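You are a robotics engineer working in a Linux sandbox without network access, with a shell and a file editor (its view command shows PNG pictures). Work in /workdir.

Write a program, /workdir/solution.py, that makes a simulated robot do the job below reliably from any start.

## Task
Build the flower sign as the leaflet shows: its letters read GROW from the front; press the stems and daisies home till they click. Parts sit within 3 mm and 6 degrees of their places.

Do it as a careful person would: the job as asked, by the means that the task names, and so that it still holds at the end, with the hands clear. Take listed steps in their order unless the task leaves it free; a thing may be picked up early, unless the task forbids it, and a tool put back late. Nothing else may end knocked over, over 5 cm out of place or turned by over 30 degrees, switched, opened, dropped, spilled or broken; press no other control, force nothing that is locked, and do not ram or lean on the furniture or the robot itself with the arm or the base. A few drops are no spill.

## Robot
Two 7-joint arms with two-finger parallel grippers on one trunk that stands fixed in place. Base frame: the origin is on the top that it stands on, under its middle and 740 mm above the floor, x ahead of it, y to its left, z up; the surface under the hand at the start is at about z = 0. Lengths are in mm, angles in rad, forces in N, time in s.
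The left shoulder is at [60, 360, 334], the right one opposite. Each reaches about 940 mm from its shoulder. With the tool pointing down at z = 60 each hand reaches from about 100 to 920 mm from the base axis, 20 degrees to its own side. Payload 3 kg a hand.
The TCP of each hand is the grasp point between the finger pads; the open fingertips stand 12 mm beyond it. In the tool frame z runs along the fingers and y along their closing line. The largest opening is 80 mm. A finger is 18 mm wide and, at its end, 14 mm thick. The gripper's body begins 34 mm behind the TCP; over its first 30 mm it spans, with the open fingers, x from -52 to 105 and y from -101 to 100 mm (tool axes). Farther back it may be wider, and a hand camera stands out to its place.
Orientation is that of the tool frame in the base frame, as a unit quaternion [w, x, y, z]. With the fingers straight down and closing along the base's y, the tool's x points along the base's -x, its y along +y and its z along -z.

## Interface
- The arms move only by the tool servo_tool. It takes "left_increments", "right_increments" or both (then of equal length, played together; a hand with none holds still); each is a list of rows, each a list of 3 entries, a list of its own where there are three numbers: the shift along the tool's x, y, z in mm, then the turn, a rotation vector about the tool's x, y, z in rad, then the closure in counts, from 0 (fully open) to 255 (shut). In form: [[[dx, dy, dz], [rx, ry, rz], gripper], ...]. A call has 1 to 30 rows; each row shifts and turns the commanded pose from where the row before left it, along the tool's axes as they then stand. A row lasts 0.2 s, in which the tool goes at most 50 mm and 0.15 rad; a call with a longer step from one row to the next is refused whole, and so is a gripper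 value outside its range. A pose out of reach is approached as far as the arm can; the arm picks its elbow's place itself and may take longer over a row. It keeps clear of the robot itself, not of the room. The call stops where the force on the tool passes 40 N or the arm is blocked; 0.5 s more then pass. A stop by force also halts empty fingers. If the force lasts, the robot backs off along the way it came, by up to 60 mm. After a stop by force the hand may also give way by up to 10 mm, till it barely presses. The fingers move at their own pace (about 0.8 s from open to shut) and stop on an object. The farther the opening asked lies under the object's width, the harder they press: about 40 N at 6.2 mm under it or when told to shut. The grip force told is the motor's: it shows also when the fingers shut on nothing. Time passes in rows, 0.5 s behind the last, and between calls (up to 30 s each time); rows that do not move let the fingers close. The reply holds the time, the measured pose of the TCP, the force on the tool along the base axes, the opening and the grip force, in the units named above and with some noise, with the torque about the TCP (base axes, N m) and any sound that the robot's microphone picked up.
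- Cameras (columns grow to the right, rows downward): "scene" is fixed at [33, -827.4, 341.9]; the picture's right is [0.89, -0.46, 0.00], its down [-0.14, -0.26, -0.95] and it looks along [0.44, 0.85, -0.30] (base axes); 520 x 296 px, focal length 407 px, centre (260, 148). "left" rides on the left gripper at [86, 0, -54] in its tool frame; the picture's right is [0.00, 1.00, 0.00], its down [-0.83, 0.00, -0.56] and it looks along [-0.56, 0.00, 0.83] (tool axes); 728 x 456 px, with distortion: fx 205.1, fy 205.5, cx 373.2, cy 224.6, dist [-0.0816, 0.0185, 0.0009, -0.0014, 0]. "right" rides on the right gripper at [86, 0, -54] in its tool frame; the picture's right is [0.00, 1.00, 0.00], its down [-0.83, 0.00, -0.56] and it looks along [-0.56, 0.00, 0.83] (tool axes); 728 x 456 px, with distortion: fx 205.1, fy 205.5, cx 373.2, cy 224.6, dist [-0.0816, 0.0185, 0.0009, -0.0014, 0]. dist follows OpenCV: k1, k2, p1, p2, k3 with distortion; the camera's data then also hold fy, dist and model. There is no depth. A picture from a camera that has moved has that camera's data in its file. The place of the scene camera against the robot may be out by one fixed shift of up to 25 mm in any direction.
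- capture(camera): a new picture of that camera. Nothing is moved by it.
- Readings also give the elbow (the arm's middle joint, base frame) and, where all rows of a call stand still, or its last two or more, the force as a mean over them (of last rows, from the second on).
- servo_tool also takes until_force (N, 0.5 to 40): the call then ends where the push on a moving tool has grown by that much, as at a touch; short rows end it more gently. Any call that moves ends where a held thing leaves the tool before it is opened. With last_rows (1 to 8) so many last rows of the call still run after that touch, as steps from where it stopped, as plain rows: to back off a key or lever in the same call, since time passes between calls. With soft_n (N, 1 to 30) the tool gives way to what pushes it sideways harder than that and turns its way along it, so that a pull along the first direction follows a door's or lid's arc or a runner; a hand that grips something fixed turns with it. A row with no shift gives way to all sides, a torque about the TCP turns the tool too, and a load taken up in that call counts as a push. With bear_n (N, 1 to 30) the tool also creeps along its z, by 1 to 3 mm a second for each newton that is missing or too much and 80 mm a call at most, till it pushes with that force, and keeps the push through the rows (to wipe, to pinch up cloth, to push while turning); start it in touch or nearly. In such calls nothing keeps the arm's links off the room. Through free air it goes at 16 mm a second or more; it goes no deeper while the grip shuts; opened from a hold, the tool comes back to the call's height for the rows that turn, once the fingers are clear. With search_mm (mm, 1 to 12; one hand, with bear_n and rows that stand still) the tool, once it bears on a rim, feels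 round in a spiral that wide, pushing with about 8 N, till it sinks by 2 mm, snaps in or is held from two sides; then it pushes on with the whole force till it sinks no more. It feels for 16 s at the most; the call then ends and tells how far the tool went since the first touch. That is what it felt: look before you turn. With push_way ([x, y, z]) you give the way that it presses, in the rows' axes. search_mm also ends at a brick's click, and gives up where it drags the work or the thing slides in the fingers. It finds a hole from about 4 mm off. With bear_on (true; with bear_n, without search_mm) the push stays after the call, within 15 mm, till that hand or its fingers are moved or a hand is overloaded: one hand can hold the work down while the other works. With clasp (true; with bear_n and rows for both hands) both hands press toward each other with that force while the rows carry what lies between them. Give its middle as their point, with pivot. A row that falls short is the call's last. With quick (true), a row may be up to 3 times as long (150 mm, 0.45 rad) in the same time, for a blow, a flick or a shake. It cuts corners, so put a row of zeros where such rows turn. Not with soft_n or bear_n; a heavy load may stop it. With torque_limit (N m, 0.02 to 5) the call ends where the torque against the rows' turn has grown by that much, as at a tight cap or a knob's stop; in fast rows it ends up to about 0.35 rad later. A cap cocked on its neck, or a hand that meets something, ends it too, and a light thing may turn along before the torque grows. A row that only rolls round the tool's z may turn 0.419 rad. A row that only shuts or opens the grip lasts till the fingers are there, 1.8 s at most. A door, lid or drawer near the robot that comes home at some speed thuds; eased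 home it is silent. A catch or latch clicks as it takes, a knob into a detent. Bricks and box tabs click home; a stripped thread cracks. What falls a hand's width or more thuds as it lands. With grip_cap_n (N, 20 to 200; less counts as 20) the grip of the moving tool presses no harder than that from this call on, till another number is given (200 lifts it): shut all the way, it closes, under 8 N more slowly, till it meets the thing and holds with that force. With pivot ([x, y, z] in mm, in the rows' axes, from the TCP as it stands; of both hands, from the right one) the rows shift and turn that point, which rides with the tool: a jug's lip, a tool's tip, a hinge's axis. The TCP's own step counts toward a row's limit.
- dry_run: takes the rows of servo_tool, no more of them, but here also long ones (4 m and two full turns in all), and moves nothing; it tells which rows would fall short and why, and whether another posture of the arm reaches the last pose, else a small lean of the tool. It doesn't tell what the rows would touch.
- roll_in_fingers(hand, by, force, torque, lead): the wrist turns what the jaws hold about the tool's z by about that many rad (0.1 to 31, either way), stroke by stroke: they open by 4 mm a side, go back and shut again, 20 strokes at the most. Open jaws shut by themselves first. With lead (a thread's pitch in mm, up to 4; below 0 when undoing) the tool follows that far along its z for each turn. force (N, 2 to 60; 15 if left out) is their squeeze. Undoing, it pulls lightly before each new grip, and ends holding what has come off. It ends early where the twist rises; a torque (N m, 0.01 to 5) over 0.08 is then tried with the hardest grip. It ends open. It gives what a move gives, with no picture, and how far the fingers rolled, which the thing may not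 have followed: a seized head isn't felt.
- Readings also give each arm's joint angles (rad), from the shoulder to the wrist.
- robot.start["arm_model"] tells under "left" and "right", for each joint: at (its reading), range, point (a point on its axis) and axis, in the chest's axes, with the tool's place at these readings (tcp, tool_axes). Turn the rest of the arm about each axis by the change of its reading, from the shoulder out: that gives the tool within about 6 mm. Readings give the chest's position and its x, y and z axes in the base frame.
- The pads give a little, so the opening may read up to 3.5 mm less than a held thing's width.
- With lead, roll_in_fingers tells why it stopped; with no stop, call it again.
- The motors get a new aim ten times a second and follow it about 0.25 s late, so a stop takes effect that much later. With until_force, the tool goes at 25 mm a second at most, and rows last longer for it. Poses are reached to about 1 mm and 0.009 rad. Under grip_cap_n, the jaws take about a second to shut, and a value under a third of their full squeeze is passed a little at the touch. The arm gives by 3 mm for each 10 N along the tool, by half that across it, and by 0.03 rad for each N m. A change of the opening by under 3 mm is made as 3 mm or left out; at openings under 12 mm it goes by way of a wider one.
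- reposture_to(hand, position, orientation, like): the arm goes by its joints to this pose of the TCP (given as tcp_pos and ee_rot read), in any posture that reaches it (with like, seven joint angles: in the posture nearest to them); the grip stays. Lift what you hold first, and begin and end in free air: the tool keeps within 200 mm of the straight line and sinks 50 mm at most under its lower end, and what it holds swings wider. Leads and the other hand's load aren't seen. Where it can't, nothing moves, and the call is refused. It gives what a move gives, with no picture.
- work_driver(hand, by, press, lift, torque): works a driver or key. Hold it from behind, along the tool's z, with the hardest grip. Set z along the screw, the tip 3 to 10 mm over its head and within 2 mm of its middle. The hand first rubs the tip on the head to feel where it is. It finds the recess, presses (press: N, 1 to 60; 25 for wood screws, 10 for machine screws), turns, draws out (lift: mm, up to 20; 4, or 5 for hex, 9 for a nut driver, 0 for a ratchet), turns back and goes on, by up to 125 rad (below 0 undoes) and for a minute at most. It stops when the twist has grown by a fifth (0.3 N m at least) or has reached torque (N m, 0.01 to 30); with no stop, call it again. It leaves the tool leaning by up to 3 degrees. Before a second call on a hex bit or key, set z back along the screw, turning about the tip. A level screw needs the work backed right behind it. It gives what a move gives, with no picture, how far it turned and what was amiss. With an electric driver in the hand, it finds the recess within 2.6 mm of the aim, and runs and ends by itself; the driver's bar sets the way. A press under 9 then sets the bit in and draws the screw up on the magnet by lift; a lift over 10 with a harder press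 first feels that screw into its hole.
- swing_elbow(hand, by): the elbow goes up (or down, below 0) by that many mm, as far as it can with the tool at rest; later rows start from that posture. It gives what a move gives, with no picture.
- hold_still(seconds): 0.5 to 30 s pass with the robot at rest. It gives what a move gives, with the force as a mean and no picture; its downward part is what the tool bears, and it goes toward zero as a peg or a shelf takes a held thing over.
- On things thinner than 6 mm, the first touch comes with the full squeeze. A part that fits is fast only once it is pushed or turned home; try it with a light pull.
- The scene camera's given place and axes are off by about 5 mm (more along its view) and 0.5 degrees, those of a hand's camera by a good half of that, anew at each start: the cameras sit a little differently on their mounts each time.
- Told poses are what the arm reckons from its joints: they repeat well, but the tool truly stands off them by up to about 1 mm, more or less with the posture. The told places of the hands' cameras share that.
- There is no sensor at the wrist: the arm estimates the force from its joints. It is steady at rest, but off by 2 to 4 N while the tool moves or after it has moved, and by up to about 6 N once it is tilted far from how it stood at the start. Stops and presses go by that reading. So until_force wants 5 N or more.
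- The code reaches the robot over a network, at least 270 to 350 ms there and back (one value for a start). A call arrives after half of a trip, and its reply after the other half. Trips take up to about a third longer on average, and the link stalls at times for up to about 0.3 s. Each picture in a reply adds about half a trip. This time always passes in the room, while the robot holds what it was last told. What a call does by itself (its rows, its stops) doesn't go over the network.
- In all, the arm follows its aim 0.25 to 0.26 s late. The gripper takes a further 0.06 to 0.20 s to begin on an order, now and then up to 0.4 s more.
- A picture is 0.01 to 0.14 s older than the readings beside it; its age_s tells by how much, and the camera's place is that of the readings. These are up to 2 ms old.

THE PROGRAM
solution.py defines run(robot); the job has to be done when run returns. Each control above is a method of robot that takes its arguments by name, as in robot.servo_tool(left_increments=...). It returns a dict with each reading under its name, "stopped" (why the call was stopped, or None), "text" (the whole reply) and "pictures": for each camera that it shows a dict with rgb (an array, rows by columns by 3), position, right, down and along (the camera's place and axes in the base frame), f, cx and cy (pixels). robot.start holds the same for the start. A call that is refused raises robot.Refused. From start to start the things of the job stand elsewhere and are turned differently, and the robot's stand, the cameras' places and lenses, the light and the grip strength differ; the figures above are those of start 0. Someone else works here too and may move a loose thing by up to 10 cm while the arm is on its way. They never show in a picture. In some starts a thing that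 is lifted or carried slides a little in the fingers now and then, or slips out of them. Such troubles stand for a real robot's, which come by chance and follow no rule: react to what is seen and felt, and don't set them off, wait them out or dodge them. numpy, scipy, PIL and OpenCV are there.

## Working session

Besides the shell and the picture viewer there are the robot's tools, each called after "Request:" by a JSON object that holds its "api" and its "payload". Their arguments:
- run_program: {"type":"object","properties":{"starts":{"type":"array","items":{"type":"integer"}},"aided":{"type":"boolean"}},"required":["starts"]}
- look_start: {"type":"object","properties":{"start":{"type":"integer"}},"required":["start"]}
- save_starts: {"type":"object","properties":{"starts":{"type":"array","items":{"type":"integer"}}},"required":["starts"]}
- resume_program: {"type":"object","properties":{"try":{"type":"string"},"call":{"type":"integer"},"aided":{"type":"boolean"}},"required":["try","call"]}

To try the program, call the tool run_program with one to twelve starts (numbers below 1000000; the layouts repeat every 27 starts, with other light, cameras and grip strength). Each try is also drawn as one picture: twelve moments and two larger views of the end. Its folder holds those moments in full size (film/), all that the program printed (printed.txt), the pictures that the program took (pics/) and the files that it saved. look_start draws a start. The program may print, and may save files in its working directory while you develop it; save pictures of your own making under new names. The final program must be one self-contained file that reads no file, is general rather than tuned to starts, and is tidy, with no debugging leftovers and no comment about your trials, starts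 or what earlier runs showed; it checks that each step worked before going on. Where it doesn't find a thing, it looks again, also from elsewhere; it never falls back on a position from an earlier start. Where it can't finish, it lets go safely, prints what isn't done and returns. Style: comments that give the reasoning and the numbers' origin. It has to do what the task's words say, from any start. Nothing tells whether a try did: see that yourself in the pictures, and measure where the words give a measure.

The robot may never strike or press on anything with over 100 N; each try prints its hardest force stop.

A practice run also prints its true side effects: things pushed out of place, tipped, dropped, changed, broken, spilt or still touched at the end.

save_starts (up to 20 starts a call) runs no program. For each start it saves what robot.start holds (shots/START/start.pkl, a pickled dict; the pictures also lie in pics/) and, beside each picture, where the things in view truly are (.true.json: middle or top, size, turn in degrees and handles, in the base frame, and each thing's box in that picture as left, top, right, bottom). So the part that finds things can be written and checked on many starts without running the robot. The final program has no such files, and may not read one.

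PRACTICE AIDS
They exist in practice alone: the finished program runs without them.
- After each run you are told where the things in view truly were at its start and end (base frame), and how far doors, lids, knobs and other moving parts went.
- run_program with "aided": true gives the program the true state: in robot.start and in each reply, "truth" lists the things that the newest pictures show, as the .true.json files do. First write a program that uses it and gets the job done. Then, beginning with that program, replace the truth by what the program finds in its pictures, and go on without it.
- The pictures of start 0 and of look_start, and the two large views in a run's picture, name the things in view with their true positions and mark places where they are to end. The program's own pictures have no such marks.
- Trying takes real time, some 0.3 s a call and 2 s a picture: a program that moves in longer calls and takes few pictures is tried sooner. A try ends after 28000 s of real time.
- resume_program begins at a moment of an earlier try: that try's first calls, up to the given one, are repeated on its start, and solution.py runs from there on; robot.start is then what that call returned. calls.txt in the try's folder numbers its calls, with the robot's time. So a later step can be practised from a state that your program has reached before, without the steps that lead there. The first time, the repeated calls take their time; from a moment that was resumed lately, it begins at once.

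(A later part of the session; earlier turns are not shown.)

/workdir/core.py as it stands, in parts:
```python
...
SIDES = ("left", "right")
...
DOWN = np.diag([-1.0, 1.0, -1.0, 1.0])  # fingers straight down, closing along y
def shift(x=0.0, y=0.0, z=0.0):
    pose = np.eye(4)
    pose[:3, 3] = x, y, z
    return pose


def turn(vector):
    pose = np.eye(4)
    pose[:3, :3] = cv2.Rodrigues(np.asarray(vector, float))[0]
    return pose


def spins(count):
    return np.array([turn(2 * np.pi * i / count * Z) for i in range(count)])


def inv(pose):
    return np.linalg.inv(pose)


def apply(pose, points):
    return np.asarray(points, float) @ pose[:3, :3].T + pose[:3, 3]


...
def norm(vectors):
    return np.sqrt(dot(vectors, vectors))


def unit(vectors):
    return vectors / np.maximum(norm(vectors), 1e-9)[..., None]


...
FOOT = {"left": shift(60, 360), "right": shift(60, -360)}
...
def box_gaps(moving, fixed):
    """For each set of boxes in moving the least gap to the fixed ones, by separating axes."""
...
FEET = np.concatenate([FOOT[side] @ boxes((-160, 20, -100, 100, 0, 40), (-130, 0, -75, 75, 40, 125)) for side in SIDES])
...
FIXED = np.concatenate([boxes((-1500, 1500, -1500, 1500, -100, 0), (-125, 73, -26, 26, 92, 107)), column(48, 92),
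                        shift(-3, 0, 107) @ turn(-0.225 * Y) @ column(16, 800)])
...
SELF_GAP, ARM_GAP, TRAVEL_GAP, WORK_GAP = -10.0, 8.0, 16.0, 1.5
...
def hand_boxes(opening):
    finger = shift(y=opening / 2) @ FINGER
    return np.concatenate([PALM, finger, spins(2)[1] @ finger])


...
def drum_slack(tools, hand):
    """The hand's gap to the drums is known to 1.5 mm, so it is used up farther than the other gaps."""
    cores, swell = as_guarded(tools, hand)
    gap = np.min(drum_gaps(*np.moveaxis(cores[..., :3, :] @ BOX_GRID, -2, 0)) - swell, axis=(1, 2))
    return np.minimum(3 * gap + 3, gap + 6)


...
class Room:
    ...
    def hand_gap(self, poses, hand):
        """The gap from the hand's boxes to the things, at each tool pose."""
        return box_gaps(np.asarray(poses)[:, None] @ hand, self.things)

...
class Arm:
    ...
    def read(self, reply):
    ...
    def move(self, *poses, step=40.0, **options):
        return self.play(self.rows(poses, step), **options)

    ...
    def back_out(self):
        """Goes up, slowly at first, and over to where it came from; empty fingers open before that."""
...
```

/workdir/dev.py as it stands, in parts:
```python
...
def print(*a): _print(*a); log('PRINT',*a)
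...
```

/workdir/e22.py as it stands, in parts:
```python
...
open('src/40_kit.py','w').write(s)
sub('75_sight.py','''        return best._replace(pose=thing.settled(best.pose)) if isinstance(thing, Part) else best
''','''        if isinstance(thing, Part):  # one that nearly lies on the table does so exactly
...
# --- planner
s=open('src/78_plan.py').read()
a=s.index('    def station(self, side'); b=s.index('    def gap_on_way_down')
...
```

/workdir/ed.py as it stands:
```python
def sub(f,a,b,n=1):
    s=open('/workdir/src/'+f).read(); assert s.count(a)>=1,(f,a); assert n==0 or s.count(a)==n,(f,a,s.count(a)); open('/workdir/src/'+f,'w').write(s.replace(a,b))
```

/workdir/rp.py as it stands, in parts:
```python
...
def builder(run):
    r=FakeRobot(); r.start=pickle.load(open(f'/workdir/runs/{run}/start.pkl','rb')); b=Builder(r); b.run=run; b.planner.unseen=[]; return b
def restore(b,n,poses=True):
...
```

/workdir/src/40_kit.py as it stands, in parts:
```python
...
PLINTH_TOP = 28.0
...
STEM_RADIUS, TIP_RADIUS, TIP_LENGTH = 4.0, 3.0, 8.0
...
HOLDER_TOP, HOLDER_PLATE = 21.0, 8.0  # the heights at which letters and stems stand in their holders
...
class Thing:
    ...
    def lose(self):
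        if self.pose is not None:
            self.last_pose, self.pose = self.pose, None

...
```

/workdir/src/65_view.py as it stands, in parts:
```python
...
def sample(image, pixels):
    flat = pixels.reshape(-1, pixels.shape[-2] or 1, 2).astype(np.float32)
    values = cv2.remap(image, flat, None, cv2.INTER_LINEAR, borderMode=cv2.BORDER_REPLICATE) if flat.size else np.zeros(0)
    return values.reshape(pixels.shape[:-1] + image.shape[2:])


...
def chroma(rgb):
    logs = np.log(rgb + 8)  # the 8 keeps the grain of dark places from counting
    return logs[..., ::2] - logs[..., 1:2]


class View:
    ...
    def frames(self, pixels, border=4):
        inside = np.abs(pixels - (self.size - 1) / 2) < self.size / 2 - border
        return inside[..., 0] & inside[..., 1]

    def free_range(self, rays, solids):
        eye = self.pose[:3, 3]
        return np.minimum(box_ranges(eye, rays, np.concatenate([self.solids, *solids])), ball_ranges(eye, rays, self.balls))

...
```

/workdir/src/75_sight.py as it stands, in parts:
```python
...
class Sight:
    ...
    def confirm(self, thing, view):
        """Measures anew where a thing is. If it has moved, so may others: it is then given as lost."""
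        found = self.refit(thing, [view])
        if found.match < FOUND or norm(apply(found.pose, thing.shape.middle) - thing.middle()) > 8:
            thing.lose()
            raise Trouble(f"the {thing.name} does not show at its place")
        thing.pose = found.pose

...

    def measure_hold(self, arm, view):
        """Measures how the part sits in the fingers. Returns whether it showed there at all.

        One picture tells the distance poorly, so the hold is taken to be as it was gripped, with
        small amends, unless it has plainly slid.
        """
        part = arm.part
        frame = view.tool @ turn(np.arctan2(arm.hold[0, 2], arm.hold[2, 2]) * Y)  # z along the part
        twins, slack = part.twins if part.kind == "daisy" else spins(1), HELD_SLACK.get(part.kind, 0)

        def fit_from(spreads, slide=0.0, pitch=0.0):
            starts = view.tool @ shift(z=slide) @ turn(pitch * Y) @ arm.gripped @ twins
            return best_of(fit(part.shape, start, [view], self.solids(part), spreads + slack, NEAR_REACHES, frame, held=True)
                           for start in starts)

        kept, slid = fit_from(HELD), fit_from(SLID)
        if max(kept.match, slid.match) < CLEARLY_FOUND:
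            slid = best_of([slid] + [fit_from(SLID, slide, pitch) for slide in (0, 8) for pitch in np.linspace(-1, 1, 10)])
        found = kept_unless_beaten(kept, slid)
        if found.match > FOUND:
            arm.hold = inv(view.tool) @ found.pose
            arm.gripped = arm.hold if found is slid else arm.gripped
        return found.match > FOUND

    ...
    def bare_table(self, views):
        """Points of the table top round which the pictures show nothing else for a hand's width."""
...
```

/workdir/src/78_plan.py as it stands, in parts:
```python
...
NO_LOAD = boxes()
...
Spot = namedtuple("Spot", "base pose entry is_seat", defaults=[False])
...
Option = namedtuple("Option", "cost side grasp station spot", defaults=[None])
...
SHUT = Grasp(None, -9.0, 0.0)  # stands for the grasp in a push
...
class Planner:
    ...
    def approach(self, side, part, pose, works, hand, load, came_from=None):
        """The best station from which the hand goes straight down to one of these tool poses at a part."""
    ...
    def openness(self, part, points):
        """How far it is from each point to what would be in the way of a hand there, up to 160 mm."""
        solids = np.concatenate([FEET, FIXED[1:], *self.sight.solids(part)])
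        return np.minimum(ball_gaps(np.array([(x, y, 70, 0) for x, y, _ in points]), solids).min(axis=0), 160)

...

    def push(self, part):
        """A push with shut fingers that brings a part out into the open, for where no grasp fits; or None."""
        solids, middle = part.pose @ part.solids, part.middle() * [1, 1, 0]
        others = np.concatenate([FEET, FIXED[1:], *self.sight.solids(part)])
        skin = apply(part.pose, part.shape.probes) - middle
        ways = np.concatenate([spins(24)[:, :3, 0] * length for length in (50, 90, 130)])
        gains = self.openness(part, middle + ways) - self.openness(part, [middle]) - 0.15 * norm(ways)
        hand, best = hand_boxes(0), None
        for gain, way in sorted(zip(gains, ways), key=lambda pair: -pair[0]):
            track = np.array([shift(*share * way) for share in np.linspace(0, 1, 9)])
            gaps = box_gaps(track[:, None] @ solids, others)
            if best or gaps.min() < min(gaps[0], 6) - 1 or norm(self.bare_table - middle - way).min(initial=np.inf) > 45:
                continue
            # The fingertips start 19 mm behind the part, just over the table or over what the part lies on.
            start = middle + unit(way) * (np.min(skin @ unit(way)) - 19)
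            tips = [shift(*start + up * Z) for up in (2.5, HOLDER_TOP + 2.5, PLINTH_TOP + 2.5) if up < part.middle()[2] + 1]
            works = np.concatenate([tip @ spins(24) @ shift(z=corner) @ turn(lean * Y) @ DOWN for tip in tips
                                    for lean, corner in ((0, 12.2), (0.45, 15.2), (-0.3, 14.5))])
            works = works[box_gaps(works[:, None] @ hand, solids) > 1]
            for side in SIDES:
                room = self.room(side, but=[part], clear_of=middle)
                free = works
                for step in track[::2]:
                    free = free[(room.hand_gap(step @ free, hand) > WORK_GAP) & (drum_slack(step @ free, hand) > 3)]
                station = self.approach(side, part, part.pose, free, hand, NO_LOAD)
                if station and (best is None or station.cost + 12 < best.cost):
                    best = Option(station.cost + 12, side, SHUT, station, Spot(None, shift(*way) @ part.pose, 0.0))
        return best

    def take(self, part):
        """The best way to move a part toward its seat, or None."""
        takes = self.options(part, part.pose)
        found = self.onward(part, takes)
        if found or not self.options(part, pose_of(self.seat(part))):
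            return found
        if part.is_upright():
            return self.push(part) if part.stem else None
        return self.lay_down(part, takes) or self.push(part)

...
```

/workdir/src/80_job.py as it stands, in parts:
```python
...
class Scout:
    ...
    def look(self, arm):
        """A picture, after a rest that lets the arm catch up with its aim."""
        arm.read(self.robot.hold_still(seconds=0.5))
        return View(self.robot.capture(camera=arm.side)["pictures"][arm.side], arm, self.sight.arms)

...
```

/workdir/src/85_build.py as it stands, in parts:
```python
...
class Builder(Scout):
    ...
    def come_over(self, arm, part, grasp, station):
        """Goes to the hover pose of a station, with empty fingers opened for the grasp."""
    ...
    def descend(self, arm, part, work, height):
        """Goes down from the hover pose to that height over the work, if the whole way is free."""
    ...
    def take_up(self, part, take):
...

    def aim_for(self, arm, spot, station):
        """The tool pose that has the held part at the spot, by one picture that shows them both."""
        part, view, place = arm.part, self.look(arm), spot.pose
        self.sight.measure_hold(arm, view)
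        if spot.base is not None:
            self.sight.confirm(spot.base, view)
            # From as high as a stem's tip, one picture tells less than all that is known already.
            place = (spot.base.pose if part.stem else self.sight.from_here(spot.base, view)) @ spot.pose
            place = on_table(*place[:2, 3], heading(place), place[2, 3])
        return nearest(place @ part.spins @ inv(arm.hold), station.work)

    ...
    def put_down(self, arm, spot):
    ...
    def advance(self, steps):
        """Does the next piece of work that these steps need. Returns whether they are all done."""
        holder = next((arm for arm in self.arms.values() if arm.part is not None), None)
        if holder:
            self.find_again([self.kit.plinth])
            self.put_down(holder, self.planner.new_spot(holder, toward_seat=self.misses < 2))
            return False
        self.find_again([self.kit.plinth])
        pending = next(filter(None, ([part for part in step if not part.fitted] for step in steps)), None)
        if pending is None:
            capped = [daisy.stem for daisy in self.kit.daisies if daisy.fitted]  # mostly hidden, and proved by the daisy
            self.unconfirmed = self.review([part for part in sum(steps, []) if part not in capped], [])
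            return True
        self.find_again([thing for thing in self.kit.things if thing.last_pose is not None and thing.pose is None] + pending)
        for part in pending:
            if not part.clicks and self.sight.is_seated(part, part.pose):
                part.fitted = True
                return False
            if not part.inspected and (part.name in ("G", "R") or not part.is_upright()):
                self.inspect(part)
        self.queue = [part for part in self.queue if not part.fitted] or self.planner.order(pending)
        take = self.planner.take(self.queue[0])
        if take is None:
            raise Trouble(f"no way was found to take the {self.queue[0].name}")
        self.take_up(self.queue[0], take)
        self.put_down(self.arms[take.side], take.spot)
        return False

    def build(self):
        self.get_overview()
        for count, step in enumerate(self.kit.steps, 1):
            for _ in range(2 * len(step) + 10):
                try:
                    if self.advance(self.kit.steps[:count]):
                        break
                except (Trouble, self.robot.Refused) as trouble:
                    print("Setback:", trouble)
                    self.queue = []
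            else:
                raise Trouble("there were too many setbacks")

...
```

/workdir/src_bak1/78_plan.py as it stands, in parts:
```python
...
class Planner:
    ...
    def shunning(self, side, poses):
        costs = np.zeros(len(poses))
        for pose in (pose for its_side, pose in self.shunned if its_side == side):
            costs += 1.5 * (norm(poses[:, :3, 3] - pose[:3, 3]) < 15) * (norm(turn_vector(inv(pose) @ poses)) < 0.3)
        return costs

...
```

View /workdir/v/a.png

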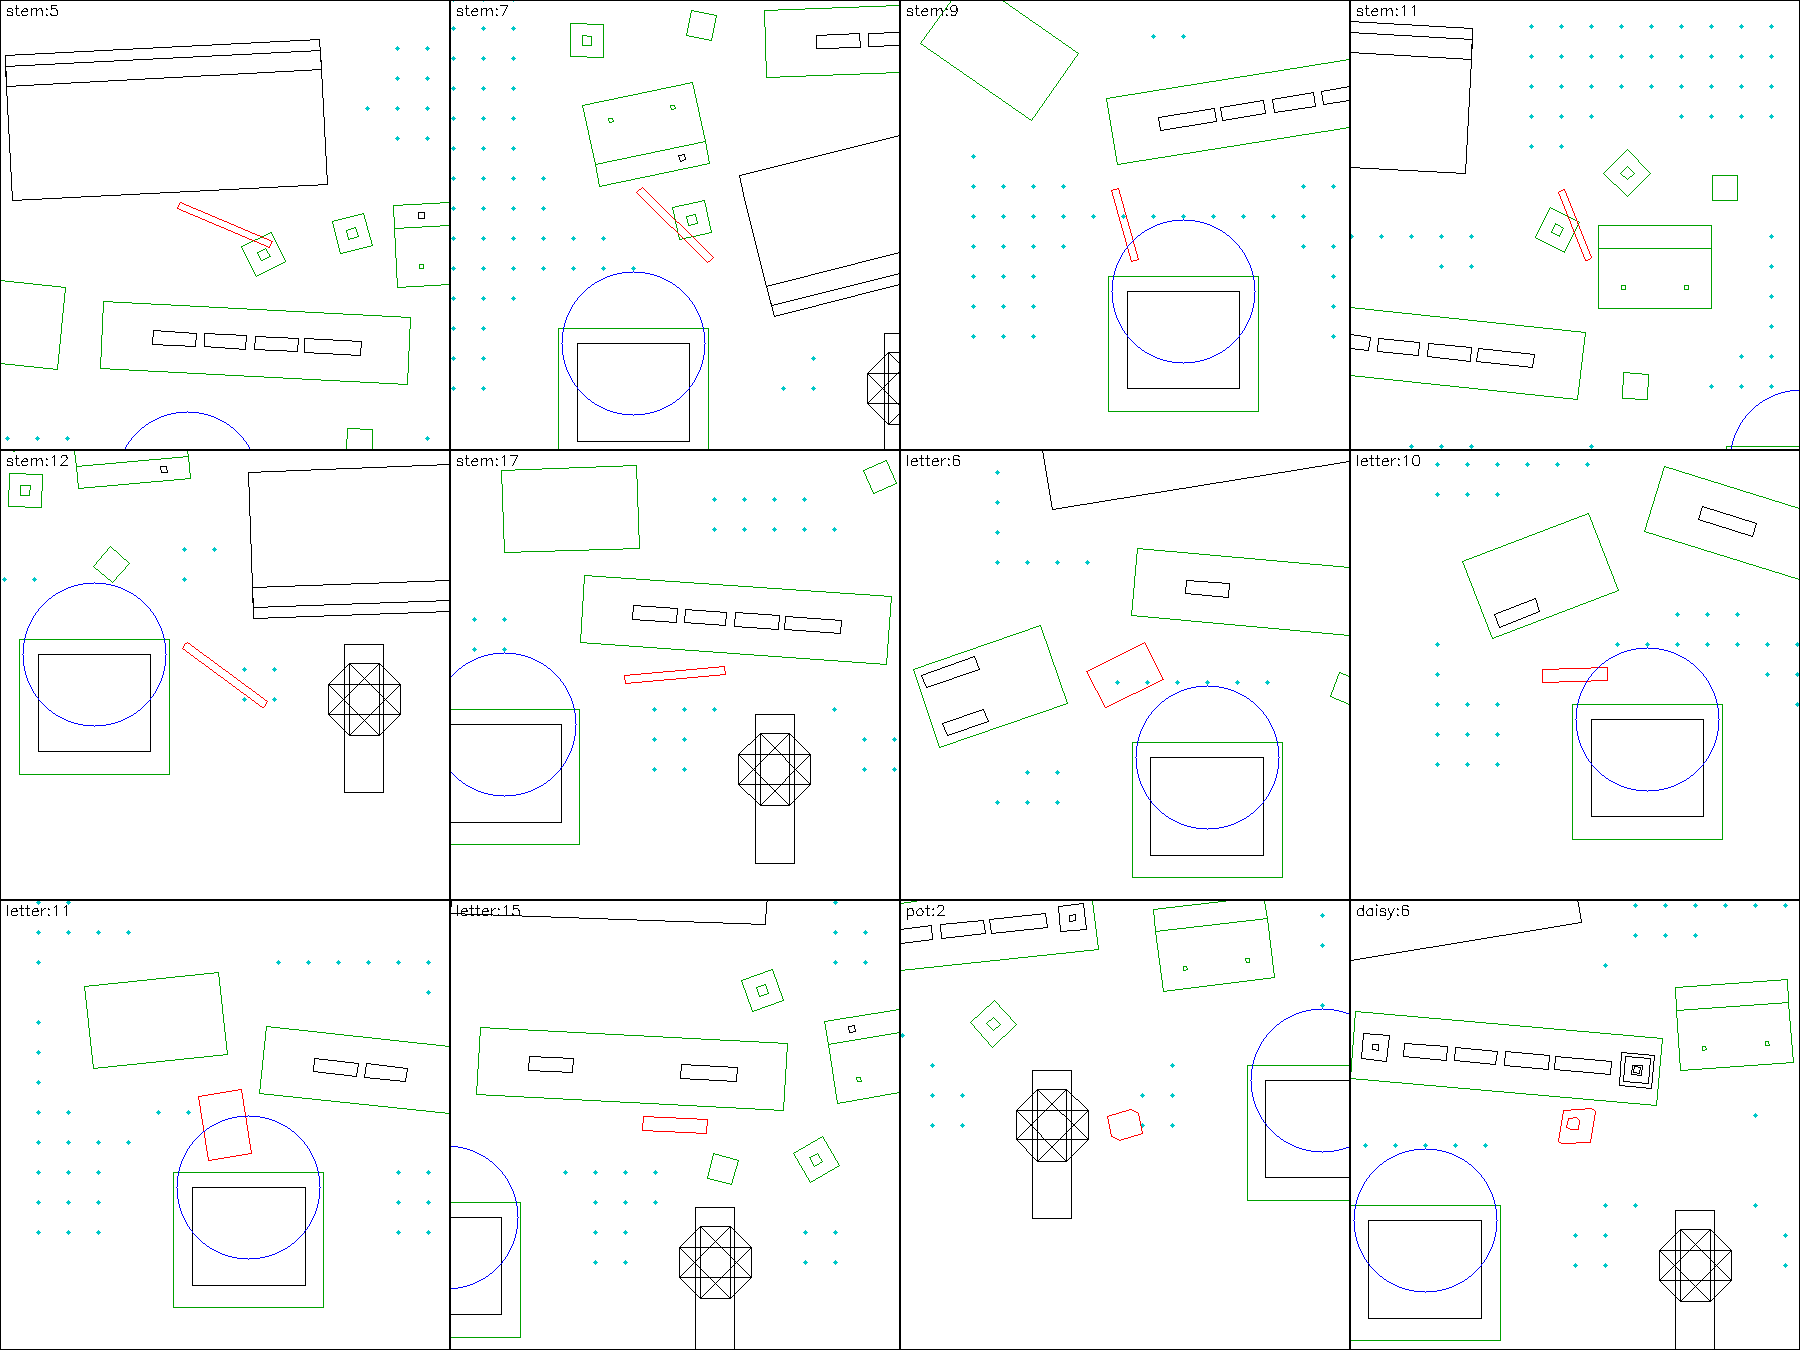

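```bash
cd /workdir; cat > e23.py <<'E'
from ed import sub
s=open('src/78_plan.py').read()
a=s.index('    def push(self'); b=s.index('    def take(self')
s=s[:a]+'''    def push_along(self, part, way):
        """The best arm and station from which shut fingers push the part that way, or None."""
        ahead, hand, solids = unit(way), hand_boxes(0), part.pose @ part.solids
        skin = apply(part.pose, part.shape.probes) @ np.column_stack([ahead, np.cross(Z, ahead)])
        # The fingertips start just clear of the part, 2.5 mm over the table or over what the part lies on.
        tips = [shift(*(skin[:, 0].min() - behind) * ahead + aside * np.cross(Z, ahead) + up * Z)
                for behind in (12.5, 19) for aside in np.percentile(skin[:, 1], (50, 25, 75))
                for up in (2.5, HOLDER_TOP + 2.5, PLINTH_TOP + 2.5) if up < part.middle()[2] + 1]
        hands = np.concatenate([spins(24) @ shift(z=12.2 * np.cos(lean) + 9.6 * abs(np.sin(lean))) @ turn(lean * Y) @ DOWN
                                for lean in (0, 0.5, -0.3)])
        for tip, side in itertools.product(tips, sorted(SIDES, key=lambda side: abs(norm(part.middle() - FOOT[side][:3, 3]) - 460))):
            room, works = self.room(side, but=[part], clear_of=part.middle()), tip @ hands
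            works = works[box_gaps(works[:, None] @ hand, solids) > 1]
            for step in np.linspace(0 * way, way, 6):
                works = works[(room.hand_gap(shift(*step) @ works, hand) > WORK_GAP) & (drum_slack(shift(*step) @ works, hand) > 3)]
            station = self.approach(side, part, part.pose, works, hand, NO_LOAD)
            if station and station.cost < 5:
                return Option(station.cost + 12, side, SHUT, station, Spot(None, shift(*way) @ part.pose, 0.0))
        return None

    def push(self, part):
        """A push that brings a part which no grasp fits to a more open place, past all else; or None."""
        others, middle = np.concatenate([FEET, FIXED[1:], *self.sight.solids(part)]), part.middle()
        table = cv2.convexHull(np.float32([(0, 0), *self.bare_table[:, :2]]))
        ways = np.concatenate([spins(24)[:, :3, 0] * length for length in (45, 85, 130)])
        for way in ways[np.argsort(0.15 * norm(ways) - self.openness(part, middle + ways))]:
            gaps = box_gaps(np.array([shift(*step) @ part.pose @ part.solids for step in np.linspace(0 * way, way, 12)]), others)
            if gaps.min() > min(gaps[0], 6) - 1 and cv2.pointPolygonTest(table, (middle + way)[:2].tolist(), False) > 0:
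                found = self.push_along(part, way)
                if found:
                    return found
        return None

'''+s[b:]
open('src/78_plan.py','w').write(s)

sub('85_build.py','''    def aim_for(self''','''    def push_out(self, part, push):
        """Slides a part over the table with shut fingers. It may turn or roll, so it is then looked for anew."""
        arm, way = self.arms[push.side], push.spot.pose[:3, 3] - part.pose[:3, 3]
        self.come_over(arm, part, SHUT, push.station)
        with self.shunning(arm, push.station):
            self.sight.confirm(part, self.look(arm))
            self.descend(arm, part, push.station.work, 0)
            part.pose = push.spot.pose
            part.lose()
            arm.move(shift(*way) @ arm.pose, step=5, until_force=8)
            arm.move(shift(*-4 * unit(way)) @ arm.pose)
        arm.way_out = 0, shift(z=push.station.hover[2, 3] - arm.pose[2, 3] + 40) @ arm.pose
        arm.back_out()

    def aim_for(self''')
sub('85_build.py','''        self.take_up(self.queue[0], take)
        self.put_down(self.arms[take.side], take.spot)
''','''        if take.grasp is SHUT:
            self.push_out(self.queue[0], take)
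        else:
            self.take_up(self.queue[0], take)
            self.put_down(self.arms[take.side], take.spot)
''')
sub('85_build.py','2 * len(step) + 10','2 * len(step) + 16')
sub('75_sight.py','''    def measure_hold(self, arm, view):''','''    def slide_of_stem(self, arm, view):
        """How far the held stem has slid along itself, by where its green ends; its long edges don't tell that."""
        stem, pose = arm.part, view.tool @ arm.gripped
        heights, slides = np.arange(-30, stem.length + 30, 0.5), np.arange(-25, 25.1, 0.5)[:, None]
        to_eye = unit(apply(inv(pose), view.pose[:3, 3]) * [1, 1, 0])
        points = apply(pose, heights[:, None] * Z + STEM_RADIUS * to_eye)
        pixels, eye = view.pixels(points), view.pose[:3, 3]
        shown = view.frames(pixels) & (view.free_range(unit(points - eye), []) > norm(points - eye))
        # Red against green is -0.47 on the stem, and over -0.17 on its tip and on most of what is behind it.
        green = np.clip(-10 * (chroma(sample(view.rgb, pixels))[:, 0] - view.cast[0] + 0.2), -1, 1)
        gains = ((heights > slides) & (heights < slides + stem.length - TIP_LENGTH)) @ (green * shown * norm(np.gradient(pixels, axis=0)))
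        return slides[np.argmax(gains - 0.15 * np.abs(slides[:, 0])), 0]

    def measure_hold(self, arm, view):''')
sub('75_sight.py','''        part = arm.part
        frame = view.tool''','''        part = arm.part
        slide = self.slide_of_stem(arm, view) if part.kind == "stem" else 0
        if abs(slide) > 2.5:
            arm.hold = arm.gripped = arm.gripped @ shift(z=slide)
        frame = view.tool''')
E
python3 e23.py; cat > t81.py <<'E'
from rp import *
import re
for run in sorted(glob.glob('runs/031_*')+glob.glob('runs/028_*')):
    run=run[5:]; L=open(f'runs/{run}/log.txt').read()
    N=[(int(m[1]),m[2],m[3]) for m in re.finditer(r'view(\d+) \w+\n   hold (\w+) stem .*err \[(.*)\]',L)]
    if not N: continue
    b=builder(run); out=[]
    for n,name,e in N[:22]:
        v=restore(b,n); a=v.arm
        out.append('%s%d:%.1f/%.0f'%(name[0],np.degrees(np.arctan2(-a.hold[0,2],-a.hold[2,2])),b.sight.slide_of_stem(a,v),-float(e.split()[2])))
    print(run,' '.join(out),flush=True)
E
(timeout 400 python3 t77.py stem 0 20 5,6,7,9,11,12,16,17 > o2.txt; timeout 280 python3 t77.py letter 0 24 6,7,10,14,15,18 >> o2.txt; timeout 100 python3 t77.py daisy 0 20 6,16 >>o2.txt) & timeout 400 python3 t81.py; wait; cat o2.txt
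```

```text
028_start100 l15:0.5/-1 l15:0.5/-1 s0:0.5/-0 s0:0.5/-0 s0:1.0/0 s0:1.0/-0 s0:1.5/0 s0:1.5/1 s0:1.5/-0 s5:0.0/-0 s5:0.5/0 s5:0.5/0 s5:0.5/-0 s5:1.0/1 s5:1.0/-1 s5:1.0/-1 s5:1.0/-0 s5:1.0/-0 s5:1.0/-0 s5:1.0/0 s5:1.0/0 s5:1.0/0
028_start103 l30:1.0/0 l30:1.0/0 l30:1.0/-0 l30:1.0/-0 l30:1.0/0 l29:1.0/0 l29:1.0/0 l30:1.0/-0 l30:1.0/0 l30:1.0/0 l29:1.0/-0 l30:1.0/0 l30:1.0/1 l30:1.0/1 l29:1.0/-0 l29:1.0/-0 l30:1.0/-0 l29:1.0/-0 l30:1.0/0 l29:1.0/0 l29:1.0/-2 l32:0.0/-2
028_start104 l-29:2.0/0 l-30:2.0/-0 s0:0.5/0 s0:0.5/0 s0:0.5/0 s0:0.5/0 s0:1.0/0 s0:1.0/0
028_start106 l-30:2.5/-0 l-30:2.5/-0 s0:1.0/0 s0:1.0/1
028_start82 s0:-1.5/0 s0:0.5/0 l0:1.0/-1 l0:1.0/0
028_start86 s0:1.5/-0 s0:1.5/-0 l-14:1.0/1 l-14:1.0/0
028_start88 s15:0.5/-0 s15:0.5/-0 s15:0.5/0 l0:0.5/0 l0:0.5/-0
028_start89 l-30:2.0/1 l-30:2.0/0 s29:1.0/-0 s30:1.0/0 s30:1.0/0 s30:1.0/-1 s31:0.0/-0 s31:0.0/-1 s31:0.0/-1 s14:0.0/-0 s15:0.0/-0 s15:0.0/0 s15:0.5/0 s15:0.5/0 s15:0.5/-0
028_start90 l-15:2.0/0 l-15:2.0/-0 s0:1.0/0 s0:0.5/1
028_start93 l-15:1.0/0 l-14:1.0/-0 s0:0.5/-0 s0:0.5/-0
028_start94 l0:0.5/0 l0:0.5/0 s0:0.5/0 s0:0.5/0 s0:0.5/0
028_start95 s0:1.0/-1 s0:0.5/-0 l0:0.5/0 l0:0.5/1
031_start111 l0:-15.0/-16 l0:-15.0/-15 l0:-15.0/-16 l1:-15.0/-16 l1:-15.0/-16 l0:-15.0/-16 l0:-14.5/-16 l0:-14.5/-16 l0:-14.5/-16 l1:-14.5/-16 l1:-14.5/-15 l0:-14.5/-15 l0:-14.5/-16 l0:-13.5/-15 l0:-13.5/-14 l0:-11.0/-13 l0:-11.0/-12 l0:-11.5/-12 l0:-11.5/-13 l0:-11.5/-13 l0:-11.5/-12 l0:-12.5/-14
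031_start118 l-14:1.0/-0 l-15:1.0/-0 s0:1.5/-0 s0:1.0/-1
031_start122 s0:0.5/1 s0:0.5/-0 l0:0.5/0 l0:0.5/-0
031_start123 l15:0.5/0 l15:0.5/-1 s0:1.0/0 s0:1.0/-0
031_start124 l-14:1.0/0 l-14:1.0/-0 s0:0.5/-0 s0:0.5/-0
031_start127 l-15:1.0/0 l-14:1.0/0 s0:0.5/0 s0:0.5/0
031_start129 s0:0.5/-1 s0:0.5/0 l0:0.5/0 l0:0.5/0
031_start130 l29:0.0/-0 l29:0.0/-0 s0:0.5/-1 s0:0.5/-0
031_start131 l30:0.0/-1 l29:0.5/-1 s0:0.5/-0 s0:0.5/-0
031_start134 l-29:2.0/-0 l-30:2.0/0 s0:0.5/-0 s0:0.0/-0
5 L18 long stem rest 1 [404. 310.] gap 1 push 13.1 >lay | **NONE** 2s
6 L12 long stem rest 1 [409. 251.] gap 15 push 13.3 >lay | push 13.1 >lay | l90@ 9.6 >lay | l70@ 4.9 10s
7 L21 long stem rest 1 [218. 305.] gap 0 **NONE** 3s
9 L6 short stem rest 1 [148. 438.] gap 20 **NONE** 2s
11 L3 short stem rest 1 [376. -58.] gap 1 **NONE** 2s
12 L24 long stem rest 1 [ 32. 186.] gap 18 push 13.8 >lay | push 14.6 >lay | **NONE** 4s
16 L4 short stem rest 1 [141. 475.] gap 12 push 14.6 >lay | **NONE** 4s
17 L0 long stem rest 1 [126. 133.] gap 18 push 14.0 >lay | l90@ 10.7 >lay | l70@ 4.7 8s
good 2
6 L12 R rest 1 [170. 469.] gap 33 push 15.4 >lay | push 14.9 >lay | **NONE** 5s
7 L21 G rest 4 [ 540. -249.] gap 23 push 13.8 >lay | r-45@ 3.2 2s
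10 L7 R rest 3 [119. 457.] gap 30 **NONE** 4s
14 L16 O rest 2 [305. 367.] gap 6 push 13.7 >lay | lw-45 9.8 >l | l12 1.4 5s
15 L19 O rest 4 [183.  54.] gap 18 push 13.5 >lay | r55 3.4 2s
18 L8 W rest 4 [112. 167.] gap 16 push 12.6 >lay | push 13.5 >lay | r90@ 5.2 >l | l0@ 1.2 5s
good 4
6 L12 white daisy rest 1 [188. 160.] gap 12 push 13.6 >lay | push 13.2 >lay | **NONE** 6s
16 L4 purple daisy rest 2 [127. 470.] gap 19 **NONE** 2s
good 0
```

```bash
cd /workdir; ls; wc -l src/*; cat build.sh; cat dev.py
```

```text
C.pkl
__pycache__
bd.py
build.sh
cal0.pkl
cal0.py
cols.pkl
core.py
data.py
dev.py
devlog.py
e1.py
e10.py
e11.py
e2.py
e20.py
e21.py
e22.py
e23.py
e3.py
e3lib.py
e4.py
e5.py
e6.py
e7.py
e8.py
e9.py
ed.py
ep028.pkl
ep_eval.py
ep_make.py
ev.sh
geo.py
guard.pkl
guard2.pkl
gx.npy
kin.py
layouts.pkl
lf.sh
lg.sh
lib0.py
lq.sh
mk.sh
mklay.py
mont.py
ms.py
o1.txt
o2.txt
p.py
p_focus.py
p_guard.py
p_len.py
p_tip.py
p_v1.py
pics
pl.sh
r1.pkl
r2.pkl
res.pkl
rp.py
runs
shots
sl.sh
sol_031.py
solution.py
src
src_bak1
src_bak2
src_bak3
src_bak4
src_bak5
start0
t1.py
t10.py
t11.py
t12.py
t13.py
t14.py
t15.py
t16.py
t17.py
t18.py
t19.py
t2.py
t20.py
t21.py
t22.py
t23.py
t24.py
t25.py
t26.py
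t27.py
t28.py
t29.py
t3.py
t30.py
t31.py
t32.py
t33.py
t34.py
t35.py
t36.py
t37.py
t38.py
t39.py
t4.py
t40.py
t41.py
t42.py
t43.py
t44.py
t45.py
t46.py
t47.py
t48.py
t49.py
t5.py
t50.py
t51.py
t52.py
t53.py
t54.py
t55.py
t56.py
t57.py
t58.py
t6.py
t60.py
t61.py
t62.py
t63.py
t64.py
t65.py
t66.py
t67.py
t7.py
t70.py
t71.py
t72.py
t73.py
t74.py
t75.py
t76.py
t77.py
t78.py
t79.py
t8.py
t80.py
t81.py
t9.py
t_dbg.py
t_guard.py
t_guard2.py
t_guard3.py
t_guard4.py
t_guard5.py
t_ik.py
t_legs.py
t_ov.py
t_plan.py
t_reach.py
t_ref.py
tab.py
tab2.py
truthkit.py
v
w1.pkl
w2.pkl
    92 src/10_poses.py
    96 src/20_kinematics.py
   145 src/30_room.py
   115 src/35_shapes.py
   247 src/40_kit.py
   152 src/50_reach.py
   116 src/60_arm.py
   162 src/65_view.py
   157 src/70_fit.py
    76 src/72_search.py
   228 src/75_sight.py
   310 src/78_plan.py
   161 src/80_job.py
   234 src/85_build.py
  2291 total
#!/bin/bash
# usage: build.sh [tail files]
cd /workdir; cat src/[0-9]*.py "$@" > solution.py; python3 -m py_compile solution.py && wc -l solution.py
# ---- development hooks ----
import pickle, time, json, os, traceback
np.set_printoptions(precision=2,suppress=True,linewidth=220)
_LOG=open('log.txt','w'); _T0=time.time()
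def log(*a): _print(*a,file=_LOG,flush=True)
_print=print
def print(*a): _print(*a); log('PRINT',*a)
class Spy:
    def __init__(s,r): s._r=r; s.start=r.start; s.Refused=r.Refused; s.n=0; s.clock=0; s.truth=r.start.get('truth'); s.npic=0; s.last=None
    def __getattr__(s,name):
        f=getattr(s._r,name)
        def g(**kw):
            s.n+=1
            short={k:(len(v) if 'increments' in k else v) for k,v in kw.items() if k not in('position','orientation','like','push_way')}
            try: d=f(**kw)
            except s.Refused as e:
                log('  #%d'%s.n,name,short,'REFUSED',str(e)[:300],'like',np.array(kw.get('like',[]))); raise
            s.clock=d.get('clock',s.clock)
            if 'truth' in d: s.truth=d['truth']
            side=kw.get('hand') or ('left' if 'left_increments' in kw else 'right')
            if name=='capture': s.last=d['pictures'][kw['camera']]; return d
            if name=='hold_still' and not d.get('heard'): return d
            extra={k:(v[:250] if isinstance(v,str) else v) for k,v in d.items() if not k.startswith(('left_','right_','chest','text','truth','pictures','clock','head','stopped in','stops so')) and 'joints allow' not in k and v is not None}
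            if name=='dry_run': log('  #%d'%s.n,'dry',side[0],extra or 'ok'); return d
            q=np.array(d[side+'_joint angles'])
            log('  #%d %.1f'%(s.n,s.clock),name[:5],short,np.array(d[side+'_tcp_pos']),'F',np.array(d[side+'_contact_force']),'w',d[side+'_grip_width'],d[side+'_grasp_force'],'q',q,('dq %.2f'%np.abs(q-kw['like']).max() if 'like' in kw else ''),extra or '')
            return d
        return g
NAMES={'G':'gee letter','R':'ar letter','O':'oh letter','W':'double-u letter','plinth':'sign plinth'}
def tname(p): return NAMES.get(p.name) or {'pot':'little pot','daisy':'daisy head'}.get(getattr(p,'kind',''),p.name)
def centre(p): return np.array([0,0,14.]) if 'flower holder' in p.name else np.array([0,0,133.]) if p.name=='leaflet' else np.array([0,0,9.25]) if 'daisy' in p.name else p.solids[0,:3,3]
B=None
def err(p,pose):
    if pose is None or not B.robot.truth: return ''
    c=apply(pose,centre(p)); L=[t for t in B.robot.truth if t['name']==tname(p)]
    if not L: return 'no truth'
    t=min(L,key=lambda t:norm(t['centre']-c)); dy=(np.degrees(heading(pose))-t['yaw']+180)%360-180
    return 'err %s tilt %.1f/%s'%(np.round(c-t['centre'],1),np.degrees(np.arccos(min(1,pose[2,2]))),t['tilt'])+(' dyaw %.1f'%dy if getattr(p,'kind','letter')=='letter' else '')
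def wrap(cls,name,after=None,before=None):
    old=getattr(cls,name)
    def new(self,*a,**k):
        if before: before(self,*a,**k)
        t=time.process_time(); r=old(self,*a,**k)
        if after: after(self,r,time.process_time()-t,*a,**k)
        return r
    setattr(cls,name,new)
def _look(b,v,t,arm):
    R=b.robot; n=R.npic; R.npic+=1
    st=dict(side=arm.side,pic=R.last,truth=R.truth,arms={s:dict(pose=a.pose,posture=a.posture,opening=a.opening,part=a.part and a.part.name,hold=a.hold,gripped=a.gripped,mount=a.mount,camera_error=a.camera_error,cast=a.cast) for s,a in b.arms.items()},
            poses={t.name:t.pose for t in b.kit.things},fitted=[p.name for p in b.kit.parts if p.fitted])
    pickle.dump(st,open('view%03d.pkl'%n,'wb')); log('  #%d view%03d'%(R.n,n),arm.side)
wrap(Scout,'look',_look)
wrap(Sight,'refit',lambda s,r,t,th,views:log('   refit',th.name,'m %.2f n %d'%(r.match,r.length),'moved',np.round(apply(r.pose,th.shape.middle)-th.middle(),1),err(th,r.pose)))
wrap(Sight,'find',lambda s,r,t,th,*a:log('   find',th.name,'m %.2f n %d %.1fs'%(r.match,r.length,t),r.pose is not None and r.pose[:3,3].round(),err(th,r.pose)))
wrap(Sight,'from_here',lambda s,r,t,th,v:log('   here',th.name,'m %.2f'%_FITS[-1],np.round(twist_of(inv(th.pose)@r)*[1,1,1,57,57,57],2)))
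wrap(Sight,'fit_at_seat',lambda s,r,t,p,v:log('   seat',p.name,'m %.2f n %d'%(r.match,r.length),np.round(twist_of(inv(s.kit.plinth.pose@p.seat)@r.pose)*[1,1,1,57,57,57],1),s.is_seated(p,r.pose)))
_H=[None]; _FITS=[]; _fit=fit
def fit(*a,**k):
    r=_fit(*a,**k); _FITS.append(r.match); return r
def _mh0(s,arm,v): _H[0]=arm.gripped; _FITS.clear()
def _mh(s,r,t,arm,v):
    d=twist_of(arm.hold@inv(_H[0]))*[1,1,1,57,57,57]; log('   hold',arm.part.name,r,'m',np.round(_FITS[:6],2),'foot moved',np.round(arm.hold[:3,3]-_H[0][:3,3],1),'pitch %.1f'%d[4],err(arm.part,arm.pose@arm.hold))
wrap(Sight,'measure_hold',_mh,_mh0)
wrap(Scout,'inspect',lambda s,r,t,p:log('   inspected',p.name,np.round(_FITS[:12],2),err(p,p.pose)),lambda s,p:(log('INSPECT',p.name),_FITS.clear()))
wrap(Scout,'review',lambda s,r,t,*a:r and log('DOUBTED',[p.name for p in r]),lambda s,ps,v:log('REVIEW',[p.name for p in ps] if len(ps)<2 else len(ps)))
wrap(Scout,'get_overview',lambda s,r,t:log('OVERVIEW %.0fs'%t,'missing',[p.name for p in s.kit.things if p.pose is None],'bare',len(s.planner.bare_table),'cam',[np.round(twist_of(a.camera_error)*[1,1,1,57,57,57],1) for a in s.arms.values()]))
wrap(Planner,'stops',lambda s,r,t,a,p:t>2 and log('   way %d stops %.0fs'%(len(r),t)))
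wrap(Planner,'opening',lambda s,r,t,side,p,g,st:log('   station %.1f opening +%.0f'%(st.cost,r-g.width),st.posture))
wrap(Planner,'order',lambda s,r,t,ps:log('ORDER',[p.name for p in r],'%.0fs'%t))
def desc(t): return '%s%s%.0f%s cost %.1f'%(t.side[0],'w' if t.grasp.width>50 else '',np.degrees(np.arcsin(t.grasp.pose[2,0])),'@' if abs(t.grasp.pose[0,3])>9 else '',t.cost)
wrap(Builder,'take_up',None,lambda s,p,t:log('=== TAKE',p.name,desc(t),'' if t.spot.is_seat else 'RELAY','real %.0f'%(time.time()-_T0)))
wrap(Builder,'put_down',lambda s,r,t,a,spot:log('=== DONE'),lambda s,a,spot:log('=== PUT',a.part.name,'seat' if spot.is_seat else ('spot',spot.base and spot.base.name,spot.pose[:3,3])))
_W=[None]
wrap(Builder,'aim_for',lambda s,r,t,*a:_W.__setitem__(0,r))
_move=Arm.move
def _mv(self,*poses,**k):
    r=_move(self,*poses,**k)
    if k.get('until_force')==6:
        d=apply(self.pose,self.hold[:3,3])-apply(_W[0],self.hold[:3,3]); y=self.pose[:3,1]*[1,1,0]; x=np.cross(y,-Z)
        log('DIP',self.part.name,'x %.2f y %.2f z %.1f'%(d@x,d@y,d[2]),'of',self.part.entry,'stop' if r['stopped'] else 'free',r.get('heard') or '')
    if k.get('until_force') in (10,20,22,34): log('PRESS',k['until_force'],'z %.1f'%(self.pose[2,3]-_W[0][2,3]),r.get('heard') or '')
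    return r
Arm.move=_mv
_init=Builder.__init__
def _bi(self,robot):
    global B
    B=self; _init(self,robot)
Builder.__init__=_bi
_run=run
def run(robot):
    robot=Spy(robot); pickle.dump(robot.start,open('start.pkl','wb'))
    try: _run(robot)
    except Exception: log(traceback.format_exc()); raise
    log('END real %.0f cpu %.0f clock %.0f calls %d pics %d'%(time.time()-_T0,time.process_time(),robot.clock,robot.n,robot.npic))
```

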